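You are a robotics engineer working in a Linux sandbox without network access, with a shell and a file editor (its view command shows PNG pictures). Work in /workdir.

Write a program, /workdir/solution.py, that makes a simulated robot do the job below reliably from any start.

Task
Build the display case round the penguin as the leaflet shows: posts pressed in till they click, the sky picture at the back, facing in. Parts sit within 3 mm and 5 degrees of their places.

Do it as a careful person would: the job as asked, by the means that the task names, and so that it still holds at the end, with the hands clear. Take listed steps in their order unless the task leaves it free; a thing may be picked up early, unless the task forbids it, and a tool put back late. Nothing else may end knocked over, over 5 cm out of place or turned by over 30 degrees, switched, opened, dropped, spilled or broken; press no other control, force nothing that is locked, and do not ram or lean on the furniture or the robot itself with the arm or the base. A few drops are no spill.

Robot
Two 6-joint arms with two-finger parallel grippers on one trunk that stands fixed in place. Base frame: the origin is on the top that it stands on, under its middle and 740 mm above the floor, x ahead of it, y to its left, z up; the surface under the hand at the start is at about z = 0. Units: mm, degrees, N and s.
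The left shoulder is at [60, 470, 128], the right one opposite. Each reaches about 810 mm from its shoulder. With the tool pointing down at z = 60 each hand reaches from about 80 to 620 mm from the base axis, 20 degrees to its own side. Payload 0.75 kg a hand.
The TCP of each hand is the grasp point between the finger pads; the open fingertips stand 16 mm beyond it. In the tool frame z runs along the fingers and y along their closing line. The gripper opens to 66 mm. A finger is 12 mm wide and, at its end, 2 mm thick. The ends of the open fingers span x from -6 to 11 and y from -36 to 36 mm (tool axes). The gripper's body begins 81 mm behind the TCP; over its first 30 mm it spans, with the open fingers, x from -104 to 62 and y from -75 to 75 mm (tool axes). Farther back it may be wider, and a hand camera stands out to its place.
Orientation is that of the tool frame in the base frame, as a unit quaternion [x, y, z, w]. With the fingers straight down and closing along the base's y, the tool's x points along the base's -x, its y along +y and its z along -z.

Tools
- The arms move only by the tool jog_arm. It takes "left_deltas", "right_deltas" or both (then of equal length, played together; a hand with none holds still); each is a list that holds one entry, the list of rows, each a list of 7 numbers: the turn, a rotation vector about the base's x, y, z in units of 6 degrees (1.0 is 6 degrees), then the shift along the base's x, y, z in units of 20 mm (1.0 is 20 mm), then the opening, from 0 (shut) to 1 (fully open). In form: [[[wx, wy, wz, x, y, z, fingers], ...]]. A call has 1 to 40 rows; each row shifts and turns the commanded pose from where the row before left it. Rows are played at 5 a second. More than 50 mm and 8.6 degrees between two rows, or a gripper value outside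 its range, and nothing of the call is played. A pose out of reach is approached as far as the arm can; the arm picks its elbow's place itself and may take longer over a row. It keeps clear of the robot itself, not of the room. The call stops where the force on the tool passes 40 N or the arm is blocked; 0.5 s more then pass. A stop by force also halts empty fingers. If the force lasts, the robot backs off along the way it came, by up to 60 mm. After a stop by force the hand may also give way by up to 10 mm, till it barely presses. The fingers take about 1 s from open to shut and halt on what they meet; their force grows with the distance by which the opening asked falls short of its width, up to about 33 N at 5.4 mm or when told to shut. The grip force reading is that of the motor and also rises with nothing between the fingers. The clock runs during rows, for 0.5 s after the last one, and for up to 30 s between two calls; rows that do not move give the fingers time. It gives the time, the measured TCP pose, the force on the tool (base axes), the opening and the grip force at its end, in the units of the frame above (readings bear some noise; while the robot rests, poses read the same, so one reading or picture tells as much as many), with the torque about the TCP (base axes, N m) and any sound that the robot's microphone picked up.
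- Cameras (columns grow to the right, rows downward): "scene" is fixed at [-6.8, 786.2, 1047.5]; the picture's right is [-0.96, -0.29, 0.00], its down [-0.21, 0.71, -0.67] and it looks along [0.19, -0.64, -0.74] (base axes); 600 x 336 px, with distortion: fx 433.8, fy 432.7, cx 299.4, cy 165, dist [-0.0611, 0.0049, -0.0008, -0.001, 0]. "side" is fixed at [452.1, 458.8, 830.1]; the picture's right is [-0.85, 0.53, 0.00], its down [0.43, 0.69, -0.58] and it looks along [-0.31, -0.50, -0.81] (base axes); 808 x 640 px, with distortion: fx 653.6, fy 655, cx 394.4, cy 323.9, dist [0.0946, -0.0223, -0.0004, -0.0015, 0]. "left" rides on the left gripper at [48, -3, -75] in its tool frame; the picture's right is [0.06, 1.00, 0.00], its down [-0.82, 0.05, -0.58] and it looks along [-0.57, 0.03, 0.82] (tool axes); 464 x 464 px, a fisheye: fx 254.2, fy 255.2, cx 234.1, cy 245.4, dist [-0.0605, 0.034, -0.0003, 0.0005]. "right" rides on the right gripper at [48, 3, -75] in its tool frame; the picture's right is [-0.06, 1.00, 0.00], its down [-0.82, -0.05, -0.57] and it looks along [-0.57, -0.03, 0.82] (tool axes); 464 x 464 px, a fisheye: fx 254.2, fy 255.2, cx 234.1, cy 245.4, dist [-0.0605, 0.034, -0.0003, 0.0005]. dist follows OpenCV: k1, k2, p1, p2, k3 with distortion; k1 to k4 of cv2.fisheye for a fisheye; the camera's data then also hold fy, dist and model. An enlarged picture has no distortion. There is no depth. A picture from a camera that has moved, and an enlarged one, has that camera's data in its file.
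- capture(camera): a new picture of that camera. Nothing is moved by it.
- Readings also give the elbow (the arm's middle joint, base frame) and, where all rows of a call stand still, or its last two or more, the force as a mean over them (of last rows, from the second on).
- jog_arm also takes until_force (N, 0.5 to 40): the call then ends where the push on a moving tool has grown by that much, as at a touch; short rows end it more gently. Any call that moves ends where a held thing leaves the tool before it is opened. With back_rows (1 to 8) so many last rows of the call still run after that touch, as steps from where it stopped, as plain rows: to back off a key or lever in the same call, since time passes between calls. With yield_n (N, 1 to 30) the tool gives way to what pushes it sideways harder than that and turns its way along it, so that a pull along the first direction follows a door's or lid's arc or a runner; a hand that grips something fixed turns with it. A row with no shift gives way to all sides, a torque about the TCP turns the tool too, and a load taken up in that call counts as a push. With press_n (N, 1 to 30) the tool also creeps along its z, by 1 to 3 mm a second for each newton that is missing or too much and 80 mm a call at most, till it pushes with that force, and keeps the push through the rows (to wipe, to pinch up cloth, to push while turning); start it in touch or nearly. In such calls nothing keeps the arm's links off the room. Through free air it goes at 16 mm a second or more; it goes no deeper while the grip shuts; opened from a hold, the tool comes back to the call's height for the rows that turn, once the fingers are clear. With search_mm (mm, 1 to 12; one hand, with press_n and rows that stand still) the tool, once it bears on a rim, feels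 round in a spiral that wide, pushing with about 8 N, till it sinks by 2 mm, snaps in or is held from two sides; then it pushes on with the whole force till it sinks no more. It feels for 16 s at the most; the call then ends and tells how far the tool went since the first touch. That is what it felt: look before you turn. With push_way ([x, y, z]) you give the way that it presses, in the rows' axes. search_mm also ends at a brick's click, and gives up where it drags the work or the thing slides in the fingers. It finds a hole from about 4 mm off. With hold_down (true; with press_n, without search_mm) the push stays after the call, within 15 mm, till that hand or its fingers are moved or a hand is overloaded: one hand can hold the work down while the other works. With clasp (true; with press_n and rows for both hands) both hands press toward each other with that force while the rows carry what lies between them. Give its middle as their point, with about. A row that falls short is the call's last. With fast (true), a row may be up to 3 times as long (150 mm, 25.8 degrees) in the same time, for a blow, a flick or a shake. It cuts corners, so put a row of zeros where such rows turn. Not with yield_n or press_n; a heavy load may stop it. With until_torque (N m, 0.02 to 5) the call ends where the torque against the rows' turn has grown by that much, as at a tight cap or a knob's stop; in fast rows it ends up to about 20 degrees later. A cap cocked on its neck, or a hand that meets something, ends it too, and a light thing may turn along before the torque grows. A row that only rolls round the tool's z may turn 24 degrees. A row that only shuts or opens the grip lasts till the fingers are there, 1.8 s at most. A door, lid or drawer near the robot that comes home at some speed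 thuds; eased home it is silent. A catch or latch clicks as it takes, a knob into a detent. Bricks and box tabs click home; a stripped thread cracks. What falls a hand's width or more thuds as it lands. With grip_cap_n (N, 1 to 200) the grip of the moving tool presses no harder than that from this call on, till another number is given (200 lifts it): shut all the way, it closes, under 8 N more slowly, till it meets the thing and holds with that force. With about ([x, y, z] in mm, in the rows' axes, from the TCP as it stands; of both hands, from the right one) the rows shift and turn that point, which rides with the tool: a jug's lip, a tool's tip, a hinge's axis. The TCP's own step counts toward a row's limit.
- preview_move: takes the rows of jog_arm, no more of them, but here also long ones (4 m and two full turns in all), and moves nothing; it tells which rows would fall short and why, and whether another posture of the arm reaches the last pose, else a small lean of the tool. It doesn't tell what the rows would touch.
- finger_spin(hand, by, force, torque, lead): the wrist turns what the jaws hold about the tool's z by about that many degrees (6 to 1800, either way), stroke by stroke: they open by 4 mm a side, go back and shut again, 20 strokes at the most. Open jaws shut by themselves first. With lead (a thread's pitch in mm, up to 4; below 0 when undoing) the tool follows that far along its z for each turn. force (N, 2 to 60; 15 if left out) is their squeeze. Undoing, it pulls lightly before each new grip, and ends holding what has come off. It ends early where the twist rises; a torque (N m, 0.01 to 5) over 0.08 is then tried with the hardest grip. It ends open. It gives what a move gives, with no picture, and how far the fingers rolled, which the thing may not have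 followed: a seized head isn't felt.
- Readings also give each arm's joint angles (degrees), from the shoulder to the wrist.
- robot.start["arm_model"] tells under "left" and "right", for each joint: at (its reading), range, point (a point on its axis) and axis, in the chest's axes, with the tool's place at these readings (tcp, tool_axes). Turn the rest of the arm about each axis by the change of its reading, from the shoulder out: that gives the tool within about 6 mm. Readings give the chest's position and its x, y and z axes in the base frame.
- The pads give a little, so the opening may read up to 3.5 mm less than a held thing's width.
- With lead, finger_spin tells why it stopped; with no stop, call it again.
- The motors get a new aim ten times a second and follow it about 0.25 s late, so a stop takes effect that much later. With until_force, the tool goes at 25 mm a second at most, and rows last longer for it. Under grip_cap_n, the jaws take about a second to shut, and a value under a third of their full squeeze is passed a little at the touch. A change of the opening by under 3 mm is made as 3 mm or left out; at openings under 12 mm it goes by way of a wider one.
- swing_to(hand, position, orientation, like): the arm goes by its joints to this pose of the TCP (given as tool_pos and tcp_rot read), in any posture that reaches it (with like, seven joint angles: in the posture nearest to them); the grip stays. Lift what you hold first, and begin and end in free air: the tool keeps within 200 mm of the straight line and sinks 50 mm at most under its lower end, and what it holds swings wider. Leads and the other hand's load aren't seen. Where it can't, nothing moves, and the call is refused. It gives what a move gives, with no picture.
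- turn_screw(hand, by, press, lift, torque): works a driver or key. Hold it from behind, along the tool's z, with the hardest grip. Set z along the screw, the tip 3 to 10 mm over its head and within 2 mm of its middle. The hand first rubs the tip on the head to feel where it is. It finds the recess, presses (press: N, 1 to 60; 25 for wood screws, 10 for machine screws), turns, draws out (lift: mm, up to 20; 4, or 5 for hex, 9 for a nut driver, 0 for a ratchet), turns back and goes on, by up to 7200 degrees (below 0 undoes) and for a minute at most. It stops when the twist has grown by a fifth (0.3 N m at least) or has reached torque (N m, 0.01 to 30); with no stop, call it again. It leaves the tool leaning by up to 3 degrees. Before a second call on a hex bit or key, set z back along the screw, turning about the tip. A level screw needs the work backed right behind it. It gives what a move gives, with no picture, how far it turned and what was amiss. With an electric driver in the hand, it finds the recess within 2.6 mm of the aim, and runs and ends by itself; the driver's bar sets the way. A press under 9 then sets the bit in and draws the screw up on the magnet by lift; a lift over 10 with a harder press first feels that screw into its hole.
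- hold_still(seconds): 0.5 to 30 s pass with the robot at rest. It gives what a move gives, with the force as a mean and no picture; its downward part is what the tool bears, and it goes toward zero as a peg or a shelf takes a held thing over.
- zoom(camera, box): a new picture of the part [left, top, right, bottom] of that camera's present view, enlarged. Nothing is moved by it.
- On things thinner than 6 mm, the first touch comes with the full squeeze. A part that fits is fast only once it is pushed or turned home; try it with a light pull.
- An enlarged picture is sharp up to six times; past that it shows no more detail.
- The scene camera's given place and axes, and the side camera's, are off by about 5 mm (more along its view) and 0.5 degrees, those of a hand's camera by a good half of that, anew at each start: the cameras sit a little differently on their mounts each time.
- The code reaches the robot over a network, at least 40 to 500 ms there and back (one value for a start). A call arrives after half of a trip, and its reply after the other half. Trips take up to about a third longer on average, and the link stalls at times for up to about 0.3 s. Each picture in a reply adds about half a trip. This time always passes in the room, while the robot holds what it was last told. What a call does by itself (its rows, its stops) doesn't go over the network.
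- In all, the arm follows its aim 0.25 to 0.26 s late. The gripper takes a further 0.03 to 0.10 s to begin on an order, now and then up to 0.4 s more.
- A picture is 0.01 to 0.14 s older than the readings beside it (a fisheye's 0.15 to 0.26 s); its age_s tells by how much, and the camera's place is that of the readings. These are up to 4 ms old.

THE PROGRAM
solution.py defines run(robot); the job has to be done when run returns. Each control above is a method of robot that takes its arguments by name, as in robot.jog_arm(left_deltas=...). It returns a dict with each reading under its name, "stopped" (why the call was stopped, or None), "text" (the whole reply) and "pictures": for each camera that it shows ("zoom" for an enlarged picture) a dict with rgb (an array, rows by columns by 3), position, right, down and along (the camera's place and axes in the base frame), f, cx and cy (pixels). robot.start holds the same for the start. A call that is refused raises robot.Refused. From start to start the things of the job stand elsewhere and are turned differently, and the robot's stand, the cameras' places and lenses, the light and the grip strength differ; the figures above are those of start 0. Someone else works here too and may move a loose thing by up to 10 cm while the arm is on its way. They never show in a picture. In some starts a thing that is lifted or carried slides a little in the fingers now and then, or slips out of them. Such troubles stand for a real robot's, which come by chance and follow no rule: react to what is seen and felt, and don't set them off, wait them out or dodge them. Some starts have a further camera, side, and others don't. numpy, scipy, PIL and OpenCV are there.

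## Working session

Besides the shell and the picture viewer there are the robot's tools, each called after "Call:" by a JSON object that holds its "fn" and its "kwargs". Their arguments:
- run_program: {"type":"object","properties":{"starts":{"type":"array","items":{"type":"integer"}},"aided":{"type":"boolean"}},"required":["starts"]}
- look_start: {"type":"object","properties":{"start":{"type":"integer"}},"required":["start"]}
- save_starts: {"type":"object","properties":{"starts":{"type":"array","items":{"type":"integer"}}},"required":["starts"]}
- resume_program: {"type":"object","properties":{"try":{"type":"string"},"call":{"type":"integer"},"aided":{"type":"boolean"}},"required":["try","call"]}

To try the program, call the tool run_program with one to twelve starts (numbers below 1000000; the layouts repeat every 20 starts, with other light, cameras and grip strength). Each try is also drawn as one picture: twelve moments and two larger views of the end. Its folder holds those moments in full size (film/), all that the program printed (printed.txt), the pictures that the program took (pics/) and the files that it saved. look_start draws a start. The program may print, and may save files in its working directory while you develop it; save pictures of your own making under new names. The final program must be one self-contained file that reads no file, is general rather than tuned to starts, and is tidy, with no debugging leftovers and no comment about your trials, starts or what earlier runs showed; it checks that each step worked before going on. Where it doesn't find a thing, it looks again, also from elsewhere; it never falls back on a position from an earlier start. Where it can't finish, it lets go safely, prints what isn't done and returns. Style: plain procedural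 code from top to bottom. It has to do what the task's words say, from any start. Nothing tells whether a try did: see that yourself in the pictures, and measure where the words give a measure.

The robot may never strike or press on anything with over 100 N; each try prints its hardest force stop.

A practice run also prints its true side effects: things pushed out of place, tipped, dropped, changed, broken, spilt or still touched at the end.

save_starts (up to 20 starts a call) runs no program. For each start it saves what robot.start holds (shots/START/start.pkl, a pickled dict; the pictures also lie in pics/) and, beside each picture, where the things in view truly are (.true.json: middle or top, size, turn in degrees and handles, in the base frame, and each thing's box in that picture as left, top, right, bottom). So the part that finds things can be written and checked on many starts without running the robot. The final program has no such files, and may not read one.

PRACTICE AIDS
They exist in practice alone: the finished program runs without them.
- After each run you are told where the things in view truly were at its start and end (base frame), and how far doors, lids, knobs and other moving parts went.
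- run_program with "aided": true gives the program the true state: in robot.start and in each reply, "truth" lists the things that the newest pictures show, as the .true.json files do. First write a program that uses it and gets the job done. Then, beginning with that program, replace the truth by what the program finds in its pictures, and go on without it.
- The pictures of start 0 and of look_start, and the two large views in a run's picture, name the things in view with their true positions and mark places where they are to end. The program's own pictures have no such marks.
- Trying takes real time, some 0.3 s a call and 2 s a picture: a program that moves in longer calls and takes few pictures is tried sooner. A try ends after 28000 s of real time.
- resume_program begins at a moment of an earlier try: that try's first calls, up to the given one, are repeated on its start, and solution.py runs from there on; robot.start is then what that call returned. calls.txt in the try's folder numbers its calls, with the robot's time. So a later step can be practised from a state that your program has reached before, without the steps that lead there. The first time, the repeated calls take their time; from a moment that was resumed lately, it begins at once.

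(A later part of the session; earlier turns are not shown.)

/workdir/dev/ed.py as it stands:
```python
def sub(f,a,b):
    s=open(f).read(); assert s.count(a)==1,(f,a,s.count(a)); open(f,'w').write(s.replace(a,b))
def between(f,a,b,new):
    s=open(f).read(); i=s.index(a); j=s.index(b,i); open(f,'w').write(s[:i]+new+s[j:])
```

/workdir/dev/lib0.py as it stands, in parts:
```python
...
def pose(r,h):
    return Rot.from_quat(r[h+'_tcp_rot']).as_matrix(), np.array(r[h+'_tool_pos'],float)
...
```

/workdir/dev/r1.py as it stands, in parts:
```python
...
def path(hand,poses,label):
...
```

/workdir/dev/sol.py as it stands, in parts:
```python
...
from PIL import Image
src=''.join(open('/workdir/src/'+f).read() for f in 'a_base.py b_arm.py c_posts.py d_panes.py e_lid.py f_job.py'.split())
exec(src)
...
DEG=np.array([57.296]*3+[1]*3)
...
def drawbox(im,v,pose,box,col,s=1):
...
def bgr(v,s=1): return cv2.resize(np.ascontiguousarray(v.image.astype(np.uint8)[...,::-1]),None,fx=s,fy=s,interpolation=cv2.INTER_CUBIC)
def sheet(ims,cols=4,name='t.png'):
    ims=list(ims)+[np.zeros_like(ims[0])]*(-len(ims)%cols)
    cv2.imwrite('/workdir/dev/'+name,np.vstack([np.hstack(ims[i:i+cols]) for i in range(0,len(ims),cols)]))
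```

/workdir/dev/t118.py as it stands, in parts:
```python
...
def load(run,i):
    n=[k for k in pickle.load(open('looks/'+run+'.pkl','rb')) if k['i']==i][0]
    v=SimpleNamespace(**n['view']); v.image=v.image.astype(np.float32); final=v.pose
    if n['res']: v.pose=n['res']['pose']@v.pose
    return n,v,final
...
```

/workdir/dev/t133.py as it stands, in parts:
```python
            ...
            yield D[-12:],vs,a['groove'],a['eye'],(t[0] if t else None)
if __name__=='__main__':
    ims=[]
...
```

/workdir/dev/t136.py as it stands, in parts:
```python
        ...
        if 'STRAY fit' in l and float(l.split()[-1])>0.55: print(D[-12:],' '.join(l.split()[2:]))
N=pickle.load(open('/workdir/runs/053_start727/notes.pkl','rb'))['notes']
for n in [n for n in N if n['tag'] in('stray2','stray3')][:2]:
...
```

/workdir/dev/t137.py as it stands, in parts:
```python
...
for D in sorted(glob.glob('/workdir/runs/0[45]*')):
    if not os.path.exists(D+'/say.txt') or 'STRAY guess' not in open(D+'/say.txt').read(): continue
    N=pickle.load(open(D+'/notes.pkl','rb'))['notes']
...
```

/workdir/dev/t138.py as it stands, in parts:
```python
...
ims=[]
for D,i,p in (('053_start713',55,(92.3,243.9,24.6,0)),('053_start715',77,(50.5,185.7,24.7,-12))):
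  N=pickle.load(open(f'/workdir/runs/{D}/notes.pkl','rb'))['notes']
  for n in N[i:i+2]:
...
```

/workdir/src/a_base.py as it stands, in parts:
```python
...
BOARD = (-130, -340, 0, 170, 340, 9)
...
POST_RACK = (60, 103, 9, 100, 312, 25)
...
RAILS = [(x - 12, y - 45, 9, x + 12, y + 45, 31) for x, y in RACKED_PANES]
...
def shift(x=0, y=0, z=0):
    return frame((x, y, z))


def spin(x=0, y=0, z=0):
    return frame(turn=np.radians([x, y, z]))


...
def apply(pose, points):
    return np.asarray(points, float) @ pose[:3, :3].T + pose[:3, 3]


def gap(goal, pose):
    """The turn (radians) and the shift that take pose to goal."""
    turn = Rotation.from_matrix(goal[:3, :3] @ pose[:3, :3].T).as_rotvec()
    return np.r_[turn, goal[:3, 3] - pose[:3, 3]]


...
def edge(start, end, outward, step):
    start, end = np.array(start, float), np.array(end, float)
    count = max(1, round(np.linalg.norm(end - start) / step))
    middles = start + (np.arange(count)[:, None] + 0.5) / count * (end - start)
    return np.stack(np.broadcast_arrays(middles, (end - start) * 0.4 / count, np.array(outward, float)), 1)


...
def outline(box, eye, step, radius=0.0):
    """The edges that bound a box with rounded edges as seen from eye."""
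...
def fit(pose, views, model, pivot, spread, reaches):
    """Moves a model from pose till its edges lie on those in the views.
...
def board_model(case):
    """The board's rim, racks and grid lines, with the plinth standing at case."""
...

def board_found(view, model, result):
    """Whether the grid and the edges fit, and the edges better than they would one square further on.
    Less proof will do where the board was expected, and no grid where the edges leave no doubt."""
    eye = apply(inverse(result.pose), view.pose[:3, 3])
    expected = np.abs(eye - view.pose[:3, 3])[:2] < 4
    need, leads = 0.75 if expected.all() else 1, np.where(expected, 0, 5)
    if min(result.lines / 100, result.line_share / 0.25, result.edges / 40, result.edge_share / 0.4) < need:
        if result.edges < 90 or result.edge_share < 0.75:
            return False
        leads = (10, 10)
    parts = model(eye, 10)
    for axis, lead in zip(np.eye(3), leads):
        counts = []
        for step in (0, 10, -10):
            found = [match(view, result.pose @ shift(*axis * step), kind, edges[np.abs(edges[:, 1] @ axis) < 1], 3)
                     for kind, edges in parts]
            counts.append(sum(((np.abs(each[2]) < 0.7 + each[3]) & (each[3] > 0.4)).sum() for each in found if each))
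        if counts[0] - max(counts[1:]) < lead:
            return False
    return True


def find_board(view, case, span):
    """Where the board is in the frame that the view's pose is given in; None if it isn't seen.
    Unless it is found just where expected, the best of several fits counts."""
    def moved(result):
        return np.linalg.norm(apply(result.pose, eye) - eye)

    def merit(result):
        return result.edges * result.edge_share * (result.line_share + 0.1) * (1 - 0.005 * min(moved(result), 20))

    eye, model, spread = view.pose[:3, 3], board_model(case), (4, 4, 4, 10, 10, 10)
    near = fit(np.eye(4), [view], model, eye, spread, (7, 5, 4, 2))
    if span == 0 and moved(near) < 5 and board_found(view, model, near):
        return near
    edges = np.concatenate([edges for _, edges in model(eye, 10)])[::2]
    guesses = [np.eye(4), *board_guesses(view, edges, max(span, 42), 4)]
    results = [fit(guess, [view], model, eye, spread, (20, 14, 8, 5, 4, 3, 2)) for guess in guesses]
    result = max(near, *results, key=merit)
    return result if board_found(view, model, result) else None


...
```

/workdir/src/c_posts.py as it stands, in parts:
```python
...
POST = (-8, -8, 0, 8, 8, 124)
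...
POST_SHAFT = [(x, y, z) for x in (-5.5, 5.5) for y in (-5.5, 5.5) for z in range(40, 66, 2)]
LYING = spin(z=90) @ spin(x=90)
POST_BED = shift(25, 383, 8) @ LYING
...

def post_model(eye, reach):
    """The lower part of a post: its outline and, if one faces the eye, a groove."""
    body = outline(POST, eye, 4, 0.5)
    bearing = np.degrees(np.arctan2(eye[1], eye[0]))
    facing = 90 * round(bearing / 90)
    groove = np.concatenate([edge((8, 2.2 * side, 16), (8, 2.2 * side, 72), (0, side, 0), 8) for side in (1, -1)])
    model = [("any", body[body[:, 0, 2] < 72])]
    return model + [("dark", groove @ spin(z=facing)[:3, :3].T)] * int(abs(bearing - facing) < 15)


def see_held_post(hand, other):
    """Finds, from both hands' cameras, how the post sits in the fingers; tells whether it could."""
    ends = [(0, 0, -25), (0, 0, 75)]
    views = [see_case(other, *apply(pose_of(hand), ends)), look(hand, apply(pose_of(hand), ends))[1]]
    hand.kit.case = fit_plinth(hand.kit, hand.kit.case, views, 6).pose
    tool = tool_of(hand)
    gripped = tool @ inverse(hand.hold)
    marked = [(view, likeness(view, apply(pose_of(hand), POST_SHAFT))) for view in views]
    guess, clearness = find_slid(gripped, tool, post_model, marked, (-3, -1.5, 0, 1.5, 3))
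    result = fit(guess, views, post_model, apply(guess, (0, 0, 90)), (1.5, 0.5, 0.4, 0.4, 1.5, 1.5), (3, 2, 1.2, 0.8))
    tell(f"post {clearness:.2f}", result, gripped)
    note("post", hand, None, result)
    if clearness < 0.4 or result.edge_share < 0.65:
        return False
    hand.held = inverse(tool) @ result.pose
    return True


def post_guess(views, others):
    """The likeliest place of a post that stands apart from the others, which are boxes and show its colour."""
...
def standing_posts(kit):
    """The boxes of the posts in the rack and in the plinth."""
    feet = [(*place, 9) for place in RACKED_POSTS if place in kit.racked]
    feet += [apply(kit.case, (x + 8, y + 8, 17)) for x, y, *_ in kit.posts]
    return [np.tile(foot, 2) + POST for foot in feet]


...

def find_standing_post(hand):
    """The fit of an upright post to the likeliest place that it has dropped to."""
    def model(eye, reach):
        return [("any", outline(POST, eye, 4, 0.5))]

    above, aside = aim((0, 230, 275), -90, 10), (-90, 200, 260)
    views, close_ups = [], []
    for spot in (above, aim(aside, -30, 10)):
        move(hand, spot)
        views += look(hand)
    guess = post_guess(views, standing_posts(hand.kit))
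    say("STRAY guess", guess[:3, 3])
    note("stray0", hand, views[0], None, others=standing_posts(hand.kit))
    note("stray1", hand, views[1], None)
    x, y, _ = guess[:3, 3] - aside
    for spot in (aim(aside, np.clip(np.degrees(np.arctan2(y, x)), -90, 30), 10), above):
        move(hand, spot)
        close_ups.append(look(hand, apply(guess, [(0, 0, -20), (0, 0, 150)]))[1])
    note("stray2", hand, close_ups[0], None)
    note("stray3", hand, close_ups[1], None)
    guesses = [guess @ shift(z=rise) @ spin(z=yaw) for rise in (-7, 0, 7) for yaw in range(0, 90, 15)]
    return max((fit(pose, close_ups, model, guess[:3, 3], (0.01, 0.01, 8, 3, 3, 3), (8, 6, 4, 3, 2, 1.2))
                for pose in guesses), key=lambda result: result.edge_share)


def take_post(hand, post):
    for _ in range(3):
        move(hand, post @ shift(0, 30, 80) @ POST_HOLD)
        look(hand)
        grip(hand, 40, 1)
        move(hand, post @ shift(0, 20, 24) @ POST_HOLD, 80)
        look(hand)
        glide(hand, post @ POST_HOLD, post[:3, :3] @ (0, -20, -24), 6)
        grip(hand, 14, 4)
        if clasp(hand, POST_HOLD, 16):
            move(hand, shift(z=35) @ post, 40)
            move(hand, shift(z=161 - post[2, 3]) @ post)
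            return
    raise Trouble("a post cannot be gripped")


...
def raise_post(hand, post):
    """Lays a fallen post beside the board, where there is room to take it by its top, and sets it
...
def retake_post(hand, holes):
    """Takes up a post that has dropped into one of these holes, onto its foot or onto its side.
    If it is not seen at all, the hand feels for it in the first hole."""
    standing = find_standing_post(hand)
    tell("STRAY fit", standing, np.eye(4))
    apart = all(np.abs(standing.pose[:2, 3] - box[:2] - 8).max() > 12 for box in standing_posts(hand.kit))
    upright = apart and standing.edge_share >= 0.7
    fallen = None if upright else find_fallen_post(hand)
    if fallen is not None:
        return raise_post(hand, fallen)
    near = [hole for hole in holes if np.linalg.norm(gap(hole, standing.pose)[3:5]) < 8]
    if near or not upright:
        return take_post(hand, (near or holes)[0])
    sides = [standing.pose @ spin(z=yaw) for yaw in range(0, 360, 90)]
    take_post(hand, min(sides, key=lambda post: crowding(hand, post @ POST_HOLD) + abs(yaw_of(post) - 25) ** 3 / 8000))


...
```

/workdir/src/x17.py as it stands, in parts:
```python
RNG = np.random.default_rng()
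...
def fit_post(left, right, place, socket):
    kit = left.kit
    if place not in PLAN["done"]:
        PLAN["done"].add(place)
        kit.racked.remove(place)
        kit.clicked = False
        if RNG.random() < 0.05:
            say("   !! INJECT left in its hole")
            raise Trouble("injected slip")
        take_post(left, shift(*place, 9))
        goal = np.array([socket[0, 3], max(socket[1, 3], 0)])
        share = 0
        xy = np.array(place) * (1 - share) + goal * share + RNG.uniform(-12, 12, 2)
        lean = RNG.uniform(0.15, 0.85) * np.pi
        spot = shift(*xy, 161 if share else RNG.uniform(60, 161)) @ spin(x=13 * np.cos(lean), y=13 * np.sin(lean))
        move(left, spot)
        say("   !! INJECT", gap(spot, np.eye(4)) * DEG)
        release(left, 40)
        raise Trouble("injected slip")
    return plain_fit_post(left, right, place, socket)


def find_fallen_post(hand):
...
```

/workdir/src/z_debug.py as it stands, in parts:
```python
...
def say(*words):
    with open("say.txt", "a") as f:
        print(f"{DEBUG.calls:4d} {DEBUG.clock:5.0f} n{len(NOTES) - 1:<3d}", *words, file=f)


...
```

```bash
cd /workdir; cat > dev/t140.py <<'E'
exec(open('/workdir/dev/sol.py').read())
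N=pickle.load(open('/workdir/runs/055_start726/notes.pkl','rb'))['notes']
ims=[]
for i in (5,6,7,8):
    n=N[i]; v=SimpleNamespace(**{**n['view'],'image':n['view']['image'].astype('f')})
    eye, model, spread = v.pose[:3, 3], board_model(n['case']), (4, 4, 4, 10, 10, 10)
    r=fit(np.eye(4), [v], model, eye, spread, (7, 5, 4, 2))
    print(i,n['tag'],n['pose'][:3,3],gap(r.pose@shift(*eye),shift(*eye))*DEG,r.edges,round(r.edge_share,2),r.lines,round(r.line_share,2),board_found(v,model,r))
    im=bgr(v); drawbox(im,v,r.pose,BOARD,(0,0,255)); ims.append(im)
sheet(ims,4)
E
python3 dev/t140.py
```

```text
5 look [ -0.21 230.61 281.68] [-0.   -0.   -0.   -0.01 -0.   -0.01] 359 0.86 437 0.44 True
6 look [  2.02 228.08 274.5 ] [-0.   -0.    0.   -0.02  0.01 -0.  ] 365 0.84 471 0.45 True
7 lost [-90.05 200.71 264.79] [ 0.05  0.91  0.08  4.38 -0.49  1.07] 246 0.6 134 0.14 False
8 lost [-117.02  220.96  293.57] [ 0.19  1.01  0.18  4.67 -0.87  1.94] 238 0.59 33 0.05 False
```

View /workdir/dev/t.png

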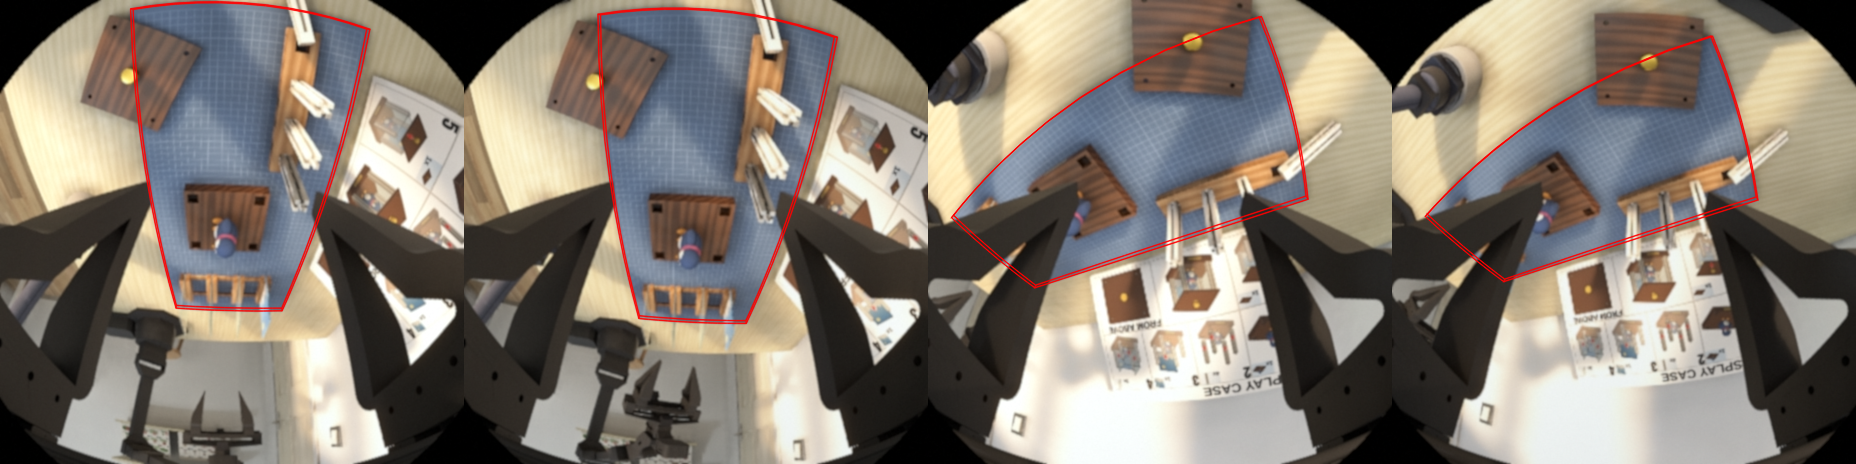

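```bash
cd /workdir; cat > dev/t141.py <<'E'
exec(open('/workdir/dev/sol.py').read())
from multiprocessing import Pool
old_found=board_found
s=src[src.index('def board_found'):src.index('def find_board')].replace('result.edges < 90 or result.edge_share < 0.75','result.edges < 90 or result.edges * result.edge_share ** 2 < 50 or result.edge_share<0.5').replace('def board_found','def new_found')
exec(s)
def work(D):
    global board_found
    out=[]
    try: N=pickle.load(open(D+'/notes.pkl','rb'))['notes']
    except Exception: return out
    for i,n in enumerate(N):
        if n['tag']!='lost' or 'view' not in n or 'case' not in n: continue
        v=SimpleNamespace(**{**n['view'],'image':n['view']['image'].astype('f')})
        board_found=new_found
        r=find_board(v,n['case'],0)
        if r is None: out.append((D[-12:],i,None)); continue
        eye=v.pose[:3,3]
        old=old_found(v,board_model(n['case']),r)
        im=bgr(v); drawbox(im,v,r.pose,BOARD,(0,0,255)); drawbox(im,v,r.pose,POST_RACK,(0,0,255))
        for b in RAILS: drawbox(im,v,r.pose,b,(0,0,255))
        cv2.putText(im,f'{D[-12:]} {i}',(5,20),0,.6,(0,255,255),2)
        out.append((D[-12:],i,(np.round(gap(r.pose@shift(*eye),shift(*eye))*DEG,1),r.edges,round(r.edge_share,2),r.lines,old),cv2.resize(im,(380,380))))
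    return out
Ds=[D for D in sorted(glob.glob('/workdir/runs/0[2-5]*')) if os.path.exists(D+'/say.txt') and 'LOST' in open(D+'/say.txt').read()]
print(len(Ds),os.cpu_count())
with Pool(4) as p: R=sum(p.map(work,Ds),[])
print(len(R),'lost views')
ims=[]
for r in R:
    if r[2] is not None and not r[2][-1]: print(*r[:3]); ims.append(r[3])
sheet(ims[:24],6)
E
timeout 570 python3 dev/t141.py
```

```text
24 2
146 lost views
051_start715 10 (array([0.1, 0.4, 0.1, 0.4, 1. , 3.8]), np.int64(206), np.float64(0.69), np.int64(0), False)
051_start715 18 (array([ 0.5,  0. ,  0.2, -1.9, -1.2,  3.7]), np.int64(221), np.float64(0.7), np.int64(1), False)
051_start717 10 (array([0.1, 0.2, 0.1, 1.1, 0.5, 1.7]), np.int64(232), np.float64(0.74), np.int64(0), False)
052_start715 29 (array([-0.3,  0.1,  0.4, -1.5, -2.2,  3.3]), np.int64(224), np.float64(0.73), np.int64(9), False)
052_start715 30 (array([-0.2,  0.2,  0.4, -1.7, -2.6,  3.5]), np.int64(252), np.float64(0.74), np.int64(11), False)
053_start719 45 (array([-0.5, -0.4,  0. ,  0.5,  1.3, -1.1]), np.int64(129), np.float64(0.63), np.int64(16), False)
053_start719 46 (array([-0.7, -0.5,  0.1, -0.6,  2.1, -1.4]), np.int64(171), np.float64(0.66), np.int64(9), False)
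054_start729 155 (array([ 0.1,  0.1, -0.2,  0.6, -1.2,  0.2]), np.int64(146), np.float64(0.62), np.int64(71), False)
054_start729 162 (array([ 0.1, -0.1, -0.3,  0.3, -1. , -0. ]), np.int64(151), np.float64(0.63), np.int64(71), False)
054_start729 169 (array([ 0.3, -0.2, -0.3,  0.2, -1.6,  0.1]), np.int64(147), np.float64(0.62), np.int64(66), False)
054_start729 177 (array([ 0.3, -0. , -0.2, -0.2, -1.5, -1. ]), np.int64(155), np.float64(0.63), np.int64(52), False)
054_start729 178 (array([ 0.2, -0.2, -0.2, -0.4, -2. , -1.3]), np.int64(157), np.float64(0.62), np.int64(30), False)
054_start729 179 (array([ 0.5, -0.6, -0.5, -1.8, -7.4,  1.4]), np.int64(163), np.float64(0.62), np.int64(12), False)
055_start726 7 (array([ 0.1,  0.9,  0.1,  4.4, -0.5,  1.1]), np.int64(246), np.float64(0.6), np.int64(134), False)
055_start726 8 (array([ 0.2,  1. ,  0.2,  4.7, -0.9,  1.9]), np.int64(238), np.float64(0.59), np.int64(33), False)
055_start726 9 (array([ 0.2,  1. ,  0.1,  5.2, -1.6,  2.3]), np.int64(232), np.float64(0.57), np.int64(6), False)
055_start726 12 (array([ 0.2,  1. ,  0.2,  4.3, -0.4,  0.9]), np.int64(238), np.float64(0.57), np.int64(120), False)
055_start726 13 (array([ 0.1,  1.2,  0.1,  5.2, -0.6,  1.3]), np.int64(238), np.float64(0.6), np.int64(32), False)
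055_start726 14 (array([ 0.2,  1.5,  0.1,  6.7, -1.1,  3. ]), np.int64(218), np.float64(0.54), np.int64(7), False)
```

```bash
cd /workdir/src; PYTHONPATH=../dev python3 - <<'E'
from ed import *
sub('a_base.py','if result.edges < 90 or result.edge_share < 0.75:','if result.edges < 90 or min(result.edges, 200) * result.edge_share ** 2 < 50:')
E
cd ..; cat > dev/t142.py <<'E'
exec(open('/workdir/dev/sol.py').read())
import time
CASES=[('054_start713',56,(85,203,90)),('054_start714',15,(79,144,90)),('054_start725',15,(62,158,70)),('055_start727',15,(90,260,89)),('055_start733',97,(89,145,91)),('055_start734',97,(75,149,89)),('055_start735',15,(93,245,66)),('053_start721',105,None),('053_start728',56,None)]
mk=lambda n:SimpleNamespace(**{**n['view'],'image':n['view']['image'].astype('f')})
def load(D,k):
    N=pickle.load(open(f'/workdir/runs/{D}/notes.pkl','rb'))['notes']
    i=max(j for j in range(k+1) if N[j]['tag']=='stray2'); j=max(j for j in range(i) if N[j]['tag']=='stray0')
    wides=[mk(N[j]),mk(N[j+1])]
    return wides,[mk(N[i]),mk(N[i+1])],N[j]['others']
if __name__=='__main__':
    ims=[]
    for D,k,t in CASES:
        w,cu,o=load(D,k)
        for v in cu: im=cv2.resize(bgr(v),(300,300)); cv2.putText(im,D,(5,20),0,.5,(0,255,255),1); ims.append(im)
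    sheet(ims,6)
E
python3 dev/t142.py
```

```text
(no output)
```

View /workdir/dev/t.png

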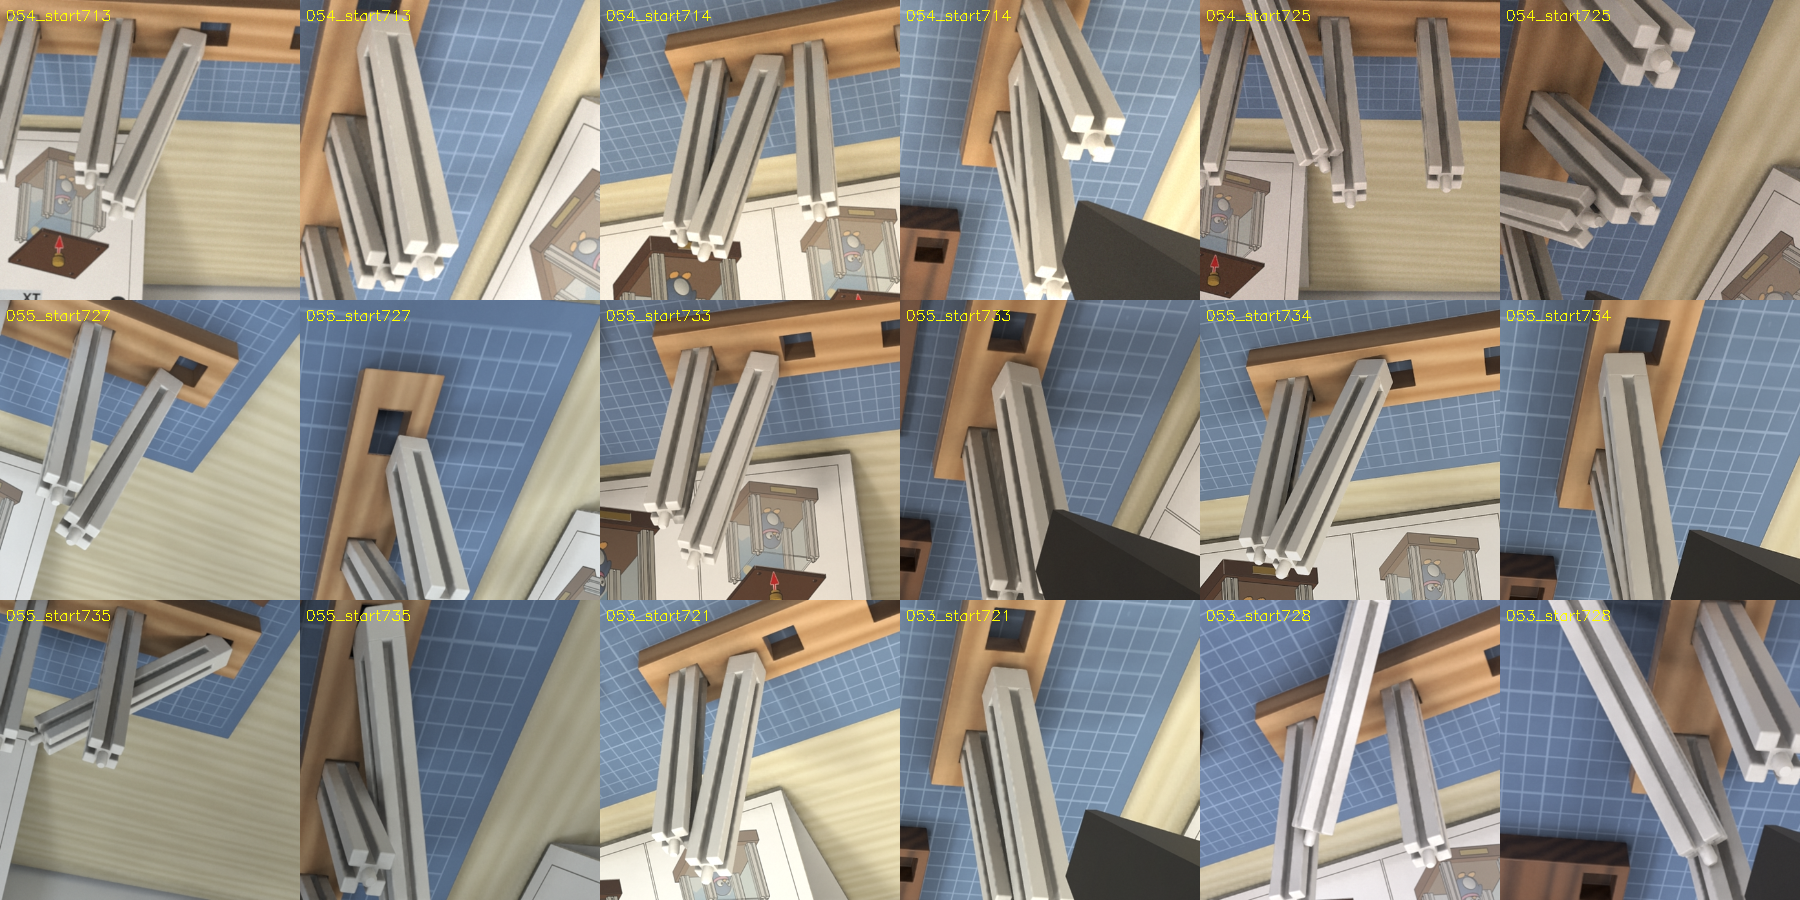

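```bash
cd /workdir; cat > dev/t143.py <<'E'
exec(open('/workdir/dev/t142.py').read().split("if __name__")[0])
from multiprocessing import Pool
def whole_model(eye, reach):
    groove = np.concatenate([edge((8, 2.2 * side, 16), (8, 2.2 * side, 122), (0, side, 0), 8) for side in (1, -1)])
    bearing=np.degrees(np.arctan2(eye[1], eye[0]))
    return [("any", outline(POST, eye, 4, 0.5))] + [("dark", groove @ spin(z=-facing)[:3, :3]) for facing in range(-180,181,90) if abs(bearing-facing)<float(sys.argv[1])]
def work(c):
    D,k,t=c
    w,cu,o=load(D,k); g=post_guess(w,o); t0=time.time()
    foot=shift(*g[:2,3],27); pivot=apply(foot,(0,0,30))
    leans=[(0,0)]+[(12*np.cos(a),12*np.sin(a)) for a in np.radians(range(0,360,45))]
    R=[fit(foot@shift(z=30)@spin(*lean)@shift(z=-30)@spin(z=yaw),cu,whole_model,pivot,(8,8,10,6,6,4),(12,8,6,4,3,2,1.2)) for lean in leans for yaw in (0,30,60)]
    R.sort(key=lambda r:-r.edge_share); r=R[0]
    ims=[]
    for v in cu: im=bgr(v); drawbox(im,v,r.pose,POST,(0,0,255)); im=cv2.resize(im,(300,300)); cv2.putText(im,D,(5,20),0,.5,(0,255,255),1); ims.append(im)
    print(D,t,g[:3,3],apply(r.pose,(0,0,65.5)),'tilt',round(np.degrees(np.arccos(r.pose[2,2]))),r.edges,[round(float(x.edge_share),2) for x in R[:5]],round(time.time()-t0,1),flush=True)
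    return ims
with Pool(2) as p: sheet(sum(p.map(work,CASES),[]),6)
E
timeout 500 python3 dev/t143.py 50
```

```text
054_start725 (62, 158, 70) [ 93. 193.  25.] [ 83.4  187.71  91.59] tilt 11 112 [0.54, 0.53, 0.53, 0.44, 0.39] 1.1
054_start713 (85, 203, 90) [ 87. 202.  31.] [ 87.96 191.56  85.9 ] tilt 17 105 [0.51, 0.51, 0.5, 0.43, 0.43] 1.1
055_start727 (90, 260, 89) [ 84. 274.   9.] [ 90.01 260.4   89.74] tilt 20 181 [0.92, 0.9, 0.51, 0.49, 0.44] 1.0
054_start714 (79, 144, 90) [ 75. 151.  17.] [ 79.43 142.69  90.1 ] tilt 12 120 [0.58, 0.55, 0.53, 0.5, 0.5] 1.0
055_start733 (89, 145, 91) [ 84. 157.  17.] [ 89.33 145.1   90.96] tilt 14 177 [0.89, 0.89, 0.89, 0.57, 0.56] 1.0
055_start735 (93, 245, 66) [ 87. 256.  31.] [ 87.22 243.49  90.01] tilt 23 91 [0.46, 0.41, 0.38, 0.35, 0.34] 1.0
055_start734 (75, 149, 89) [ 72. 160.   9.] [ 74.9  149.56  89.68] tilt 18 173 [0.89, 0.89, 0.56, 0.54, 0.54] 1.0
053_start721 None [ 84. 151.   9.] [ 84.41 142.68  90.92] tilt 14 191 [0.97, 0.97, 0.6, 0.6, 0.58] 1.0
053_start728 None [ 48. 157.   9.] [ 65.35 139.19  89.04] tilt 43 137 [0.78, 0.48, 0.47, 0.47, 0.46] 1.0
```

View /workdir/dev/t.png

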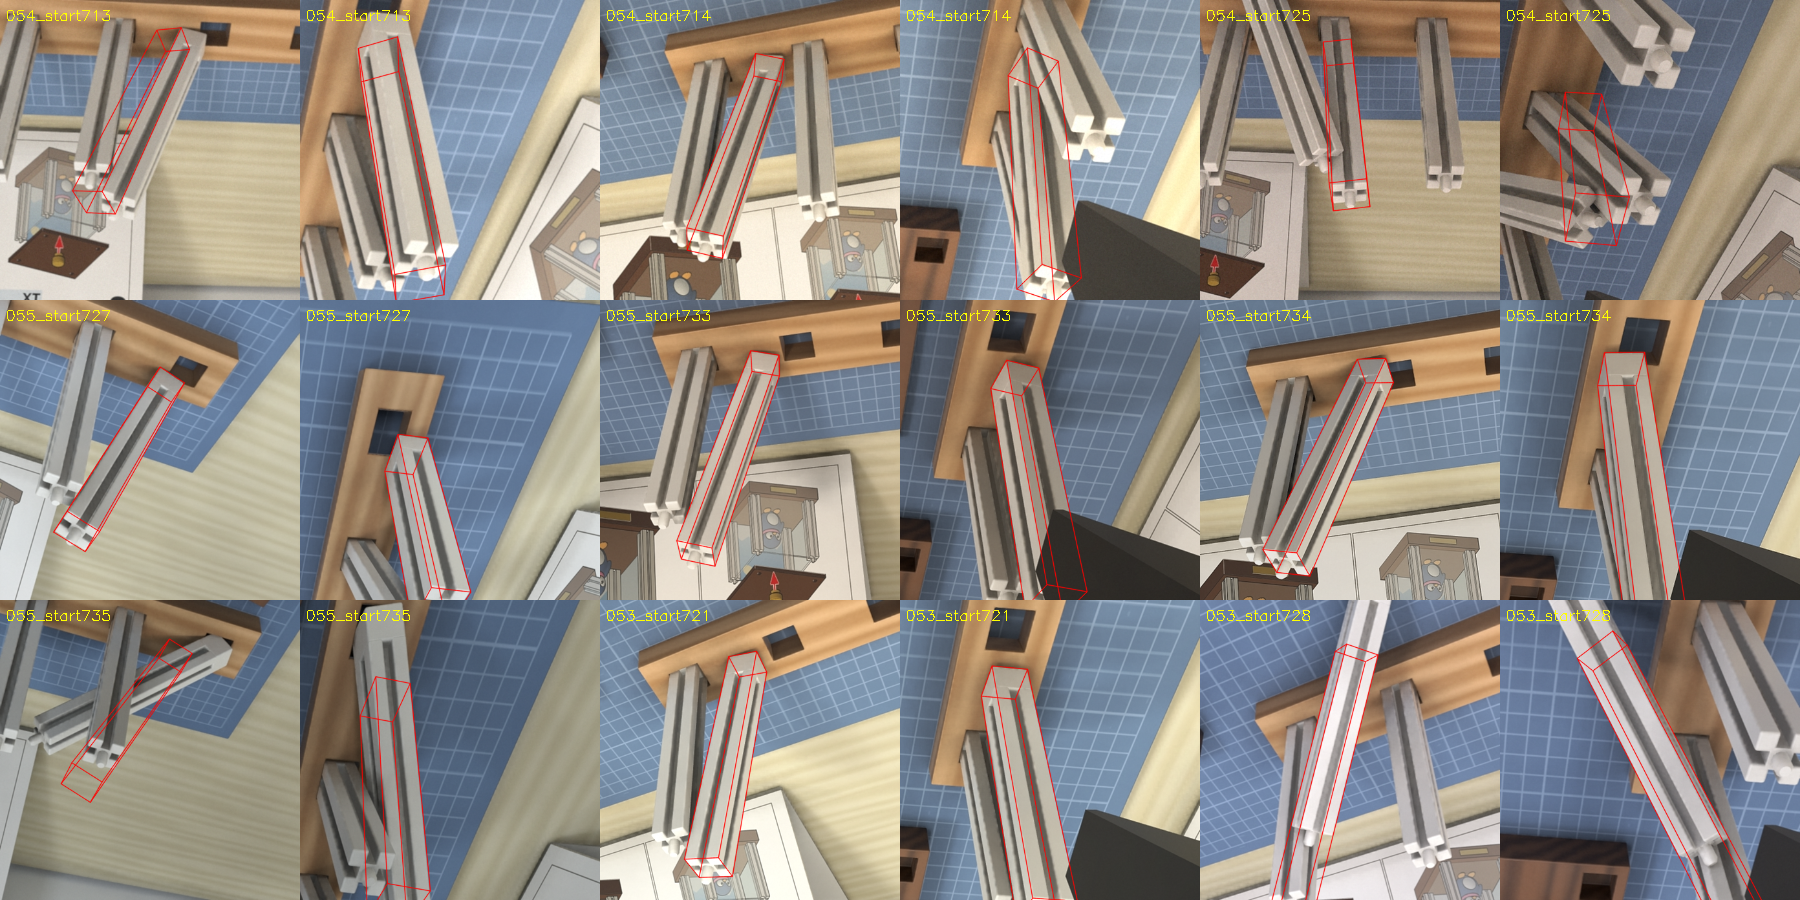

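```bash
cd /workdir; cat > dev/t144.py <<'E'
exec(open('/workdir/dev/t142.py').read().split("if __name__")[0])
from multiprocessing import Pool
def whole_model(eye, reach):
    groove = np.concatenate([edge((8, 2.2 * side, 16), (8, 2.2 * side, 122), (0, side, 0), 8) for side in (1, -1)])
    bearing=np.degrees(np.arctan2(eye[1], eye[0]))
    return [("any", outline(POST, eye, 4, 0.5)), ("dark", groove @ spin(z=90*round(bearing/90))[:3, :3].T)]
CASES+=[('053_start713',56,'up 92,244,25'),('053_start727',15,'up 80,304,25'),('054_start719',13,'hole 80,290'),('054_start719',121,'hole 80,125'),('054_start722',119,'up 90,189,25'),('054_start729',105,'up 16.7,90.8,9'),('054_start729',133,'seated'),('053_start715',78,'no'),('054_start718',97,'no'),('053_start716',56,'no'),('054_start727',15,'no'),('054_start727',57,'no'),('055_start734',56,'no'),('053_start713',100,'?')]
def work(c):
    D,k,t=c
    w,cu,o=load(D,k); g=post_guess(w,o); t0=time.time()
    starts=[shift(x,y)@shift(*g[:2,3],z+30)@spin(x=a,y=b)@shift(z=-30)@spin(z=yaw) for x,y,z in ((0,0,25),(0,8,25),(0,-8,25),(0,0,9)) for a in (-13,0,13) for b in (-9,0,9) for yaw in (0,30,60)]
    R=[fit(p,cu,whole_model,apply(p,(0,0,30)),(8,8,10,6,6,4),(12,8,6,4,3,2,1.2)) for p in starts]
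    R=[r for r in R if r.pose[2,2]>0.9]
    R.sort(key=lambda r:-r.edge_share); r=R[0]
    ims=[]
    for v in cu: im=bgr(v); drawbox(im,v,r.pose,POST,(0,0,255)); im=cv2.resize(im,(220,220)); cv2.putText(im,D,(5,20),0,.5,(0,255,255),1); ims.append(im)
    print(D,t,'| foot',r.pose[:3,3],'mid',apply(r.pose,(0,0,65.5)),'tilt',round(np.degrees(np.arccos(r.pose[2,2])),1),r.edges,[round(float(x.edge_share),2) for x in R[:4]],round(time.time()-t0,1),flush=True)
    return ims
with Pool(2) as p: sheet(sum(p.map(work,CASES,1),[]),8)
E
timeout 500 python3 dev/t144.py
```

```text
054_start713 (85, 203, 90) | foot [ 83.06 222.28  27.63] mid [ 84.56 202.78  90.14] tilt 17.4 198 [0.95, 0.95, 0.95, 0.86] 3.3
054_start714 (79, 144, 90) | foot [ 81.61 157.58  26.8 ] mid [ 79.49 143.64  90.76] tilt 12.4 165 [0.8, 0.6, 0.59, 0.59] 3.4
054_start725 (62, 158, 70) | foot [ 99.61 182.44  24.19] mid [ 94.03 188.22  89.19] tilt 7.0 120 [0.58, 0.57, 0.55, 0.49] 3.4
055_start727 (90, 260, 89) | foot [ 90.99 282.35  27.93] mid [ 90.05 260.38  89.63] tilt 19.6 182 [0.92, 0.91, 0.91, 0.91] 3.3
055_start734 (75, 149, 89) | foot [ 73.15 169.81  27.41] mid [ 74.9  149.56  89.68] tilt 18.1 173 [0.89, 0.89, 0.89, 0.77] 3.4
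055_start733 (89, 145, 91) | foot [ 86.34 160.76  27.43] mid [ 89.33 145.1   90.95] tilt 14.1 177 [0.89, 0.89, 0.89, 0.89] 3.5
055_start735 (93, 245, 66) | foot [ 91.03 272.51  20.98] mid [ 87.66 247.16  81.28] tilt 23.0 97 [0.48, 0.46, 0.45, 0.45] 3.4
053_start721 None | foot [ 82.59 158.55  27.4 ] mid [ 84.41 142.68  90.92] tilt 14.1 191 [0.97, 0.97, 0.97, 0.97] 3.4
053_start728 None | foot [ 44.61 151.6   28.33] mid [ 65.97 134.47  87.83] tilt 24.7 101 [0.58, 0.54, 0.5, 0.49] 3.3
053_start713 up 92,244,25 | foot [ 95.46 240.36   7.24] mid [ 97.05 239.66  72.72] tilt 1.5 123 [0.59, 0.58, 0.57, 0.54] 3.4
054_start719 hole 80,290 | foot [ 79.66 290.12   6.86] mid [ 80.17 290.31  72.35] tilt 0.5 190 [0.91, 0.89, 0.88, 0.86] 3.3
053_start727 up 80,304,25 | foot [ 80.89 305.56  15.54] mid [ 76.47 304.32  80.88] tilt 4.0 128 [0.62, 0.59, 0.58, 0.57] 3.5
054_start719 hole 80,125 | foot [ 80.57 125.5   22.19] mid [ 80.44 125.76  87.69] tilt 0.3 173 [0.83, 0.83, 0.83, 0.83] 3.2
054_start722 up 90,189,25 | foot [ 89.69 189.48  24.85] mid [ 89.7  189.5   90.35] tilt 0.0 192 [0.92, 0.92, 0.92, 0.8] 3.2
054_start729 up 16.7,90.8,9 | foot [16.65 90.83  8.92] mid [16.66 90.77 74.42] tilt 0.1 207 [1.0, 1.0, 1.0, 1.0] 3.2
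054_start729 seated | foot [-52.28  51.63  17.33] mid [-52.35  51.68  82.83] tilt 0.1 181 [0.87, 0.87, 0.87, 0.87] 3.2
053_start715 no | foot [ 50.11 189.1   40.  ] mid [ 41.2  191.06 104.86] tilt 8.0 114 [0.55, 0.52, 0.51, 0.49] 3.3
054_start718 no | foot [-37.28 -31.87  21.4 ] mid [-36.96 -29.39  86.85] tilt 2.2 93 [0.45, 0.45, 0.43, 0.43] 3.3
053_start716 no | foot [147.58  22.61  39.65] mid [156.11   9.87 103.33] tilt 13.5 88 [0.42, 0.42, 0.39, 0.38] 3.3
054_start727 no | foot [122.97 177.3   26.25] mid [115.95 177.22  91.37] tilt 6.1 88 [0.42, 0.42, 0.39, 0.38] 3.3
054_start727 no | foot [ 85.25 271.16  22.23] mid [ 69.31 279.12  85.26] tilt 15.8 94 [0.45, 0.45, 0.41, 0.39] 3.3
055_start734 no | foot [-32.79 221.46  31.85] mid [-26.54 235.82  95.45] tilt 13.8 118 [0.58, 0.49, 0.48, 0.47] 3.3
053_start713 ? | foot [128.85 161.1   13.81] mid [116.75 161.06  78.18] tilt 10.6 102 [0.49, 0.48, 0.47, 0.46] 3.2
```

```bash
cd /workdir/src; PYTHONPATH=../dev python3 - <<'E'
from ed import *
f='c_posts.py'
sub(f,'''LYING = spin(z=90)''','''GROOVE = np.concatenate([edge((8, 2.2 * side, 16), (8, 2.2 * side, 120), (0, side, 0), 8) for side in (1, -1)])
LYING = spin(z=90)''')
between(f,'def post_model(eye, reach):','def see_held_post(hand, other):','''def post_model(eye, reach, height=72, askew=15):
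    """A post up to this height: its outline and a groove, if one faces the eye within askew degrees."""
    bearing = np.degrees(np.arctan2(eye[1], eye[0]))
    facing = 90 * round(bearing / 90)
    model = [("any", outline(POST, eye, 4, 0.5))]
    if abs(bearing - facing) < askew:
        model.append(("dark", GROOVE @ spin(z=facing)[:3, :3].T))
    return [(kind, edges[edges[:, 0, 2] < height]) for kind, edges in model]


''')
between(f,'def find_standing_post(hand):','    above, aside =','''def find_standing_post(hand):
    """The fit of a post that stands free or leans a little to the likeliest place that it has dropped to."""
    def model(eye, reach):
        return post_model(eye, reach, 125, 46)

''')
between(f,'''    guesses = [guess @ shift(z=rise) @ spin(z=yaw)''','def take_post(hand, post):','''    pivots = [shift(*guess[:2, 3], z) @ shift(y=y) for y, z in ((0, 39), (0, 55), (-8, 55), (8, 55))]
    turns = [spin(x=x, y=y) @ spin(z=z) for x, y, z in product((-13, 0, 13), (-9, 0, 9), (0, 30, 60))]
    results = [fit(pivot @ turn @ shift(z=-30), close_ups, model, pivot[:3, 3], (8, 8, 10, 6, 6, 4),
                   (12, 8, 6, 4, 3, 2, 1.2)) for pivot, turn in product(pivots, turns)]
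    return max(results, key=lambda result: result.edge_share * (result.pose[2, 2] > 0.9))


''')
between(f,'''    apart = all(np.abs(standing''','''    sides = [standing.pose''','''    middle = apply(standing.pose, (0, 0, 60))[:2]
    apart = all(np.abs(middle - box[:2] - 8).max() > 12 for box in standing_posts(hand.kit))
    upright = apart and standing.edge_share >= 0.7
    fallen = None if upright else find_fallen_post(hand)
    if fallen is not None:
        return raise_post(hand, fallen)
    near = [hole for hole in holes if np.linalg.norm(middle - hole[:2, 3]) < 8]
    if near or not upright:
        return take_post(hand, (near or holes)[0])
''')
E
sed -n '/^def find_standing_post/,/^def take_post/p;/^def retake_post/,/^def enter_socket/p' c_posts.py
python3 - <<'E'
exec(open('/workdir/dev/sol.py').read())
old=open('/workdir/src/old9/c_posts.py').read(); s=old[old.index('def post_model'):old.index('def see_held_post')].replace('def post_model','def old_model'); exec(s)
for eye in np.random.default_rng(0).uniform(-200,200,(300,3)):
    a,b=post_model(eye,0),old_model(eye,0)
    assert len(a)==len(b) and all(x[0]==y[0] and np.allclose(x[1],y[1]) for x,y in zip(a,b))
print('same')
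E
python3 - <<'E'
import re
s=open('/workdir/src/x17.py').read()
s=s.replace('lean = RNG.uniform(0.15, 0.85) * np.pi','lean = RNG.uniform(-0.2, 0.2) * np.pi').replace('RNG.uniform(-12, 12, 2)','RNG.uniform(-7, 7, 2) + (0, -4)').replace('RNG.uniform(60, 161)','RNG.uniform(55, 115)').replace('13 * np.cos(lean), y=13 * np.sin(lean)','10 * np.cos(lean), y=10 * np.sin(lean)')
open('/workdir/src/x17.py','w').write(s)
E
./mk x17.py
```

```text
def find_standing_post(hand):
    """The fit of a post that stands free or leans a little to the likeliest place that it has dropped to."""
    def model(eye, reach):
        return post_model(eye, reach, 125, 46)

    above, aside = aim((0, 230, 275), -90, 10), (-90, 200, 260)
    views, close_ups = [], []
    for spot in (above, aim(aside, -30, 10)):
        move(hand, spot)
        views += look(hand)
    guess = post_guess(views, standing_posts(hand.kit))
    say("STRAY guess", guess[:3, 3])
    note("stray0", hand, views[0], None, others=standing_posts(hand.kit))
    note("stray1", hand, views[1], None)
    x, y, _ = guess[:3, 3] - aside
    for spot in (aim(aside, np.clip(np.degrees(np.arctan2(y, x)), -90, 30), 10), above):
        move(hand, spot)
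        close_ups.append(look(hand, apply(guess, [(0, 0, -20), (0, 0, 150)]))[1])
    note("stray2", hand, close_ups[0], None)
    note("stray3", hand, close_ups[1], None)
    pivots = [shift(*guess[:2, 3], z) @ shift(y=y) for y, z in ((0, 39), (0, 55), (-8, 55), (8, 55))]
    turns = [spin(x=x, y=y) @ spin(z=z) for x, y, z in product((-13, 0, 13), (-9, 0, 9), (0, 30, 60))]
    results = [fit(pivot @ turn @ shift(z=-30), close_ups, model, pivot[:3, 3], (8, 8, 10, 6, 6, 4),
                   (12, 8, 6, 4, 3, 2, 1.2)) for pivot, turn in product(pivots, turns)]
    return max(results, key=lambda result: result.edge_share * (result.pose[2, 2] > 0.9))


def take_post(hand, post):
def retake_post(hand, holes):
    """Takes up a post that has dropped into one of these holes, onto its foot or onto its side.
    If it is not seen at all, the hand feels for it in the first hole."""
    standing = find_standing_post(hand)
    tell("STRAY fit", standing, np.eye(4))
    middle = apply(standing.pose, (0, 0, 60))[:2]
    apart = all(np.abs(middle - box[:2] - 8).max() > 12 for box in standing_posts(hand.kit))
    upright = apart and standing.edge_share >= 0.7
    fallen = None if upright else find_fallen_post(hand)
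    if fallen is not None:
        return raise_post(hand, fallen)
    near = [hole for hole in holes if np.linalg.norm(middle - hole[:2, 3]) < 8]
    if near or not upright:
        return take_post(hand, (near or holes)[0])
    sides = [standing.pose @ spin(z=yaw) for yaw in range(0, 360, 90)]
    take_post(hand, min(sides, key=lambda post: crowding(hand, post @ POST_HOLD) + abs(yaw_of(post) - 25) ** 3 / 8000))


def enter_socket(hand, socket):
same
unused []
long lines [1259, 1737, 1813]
```

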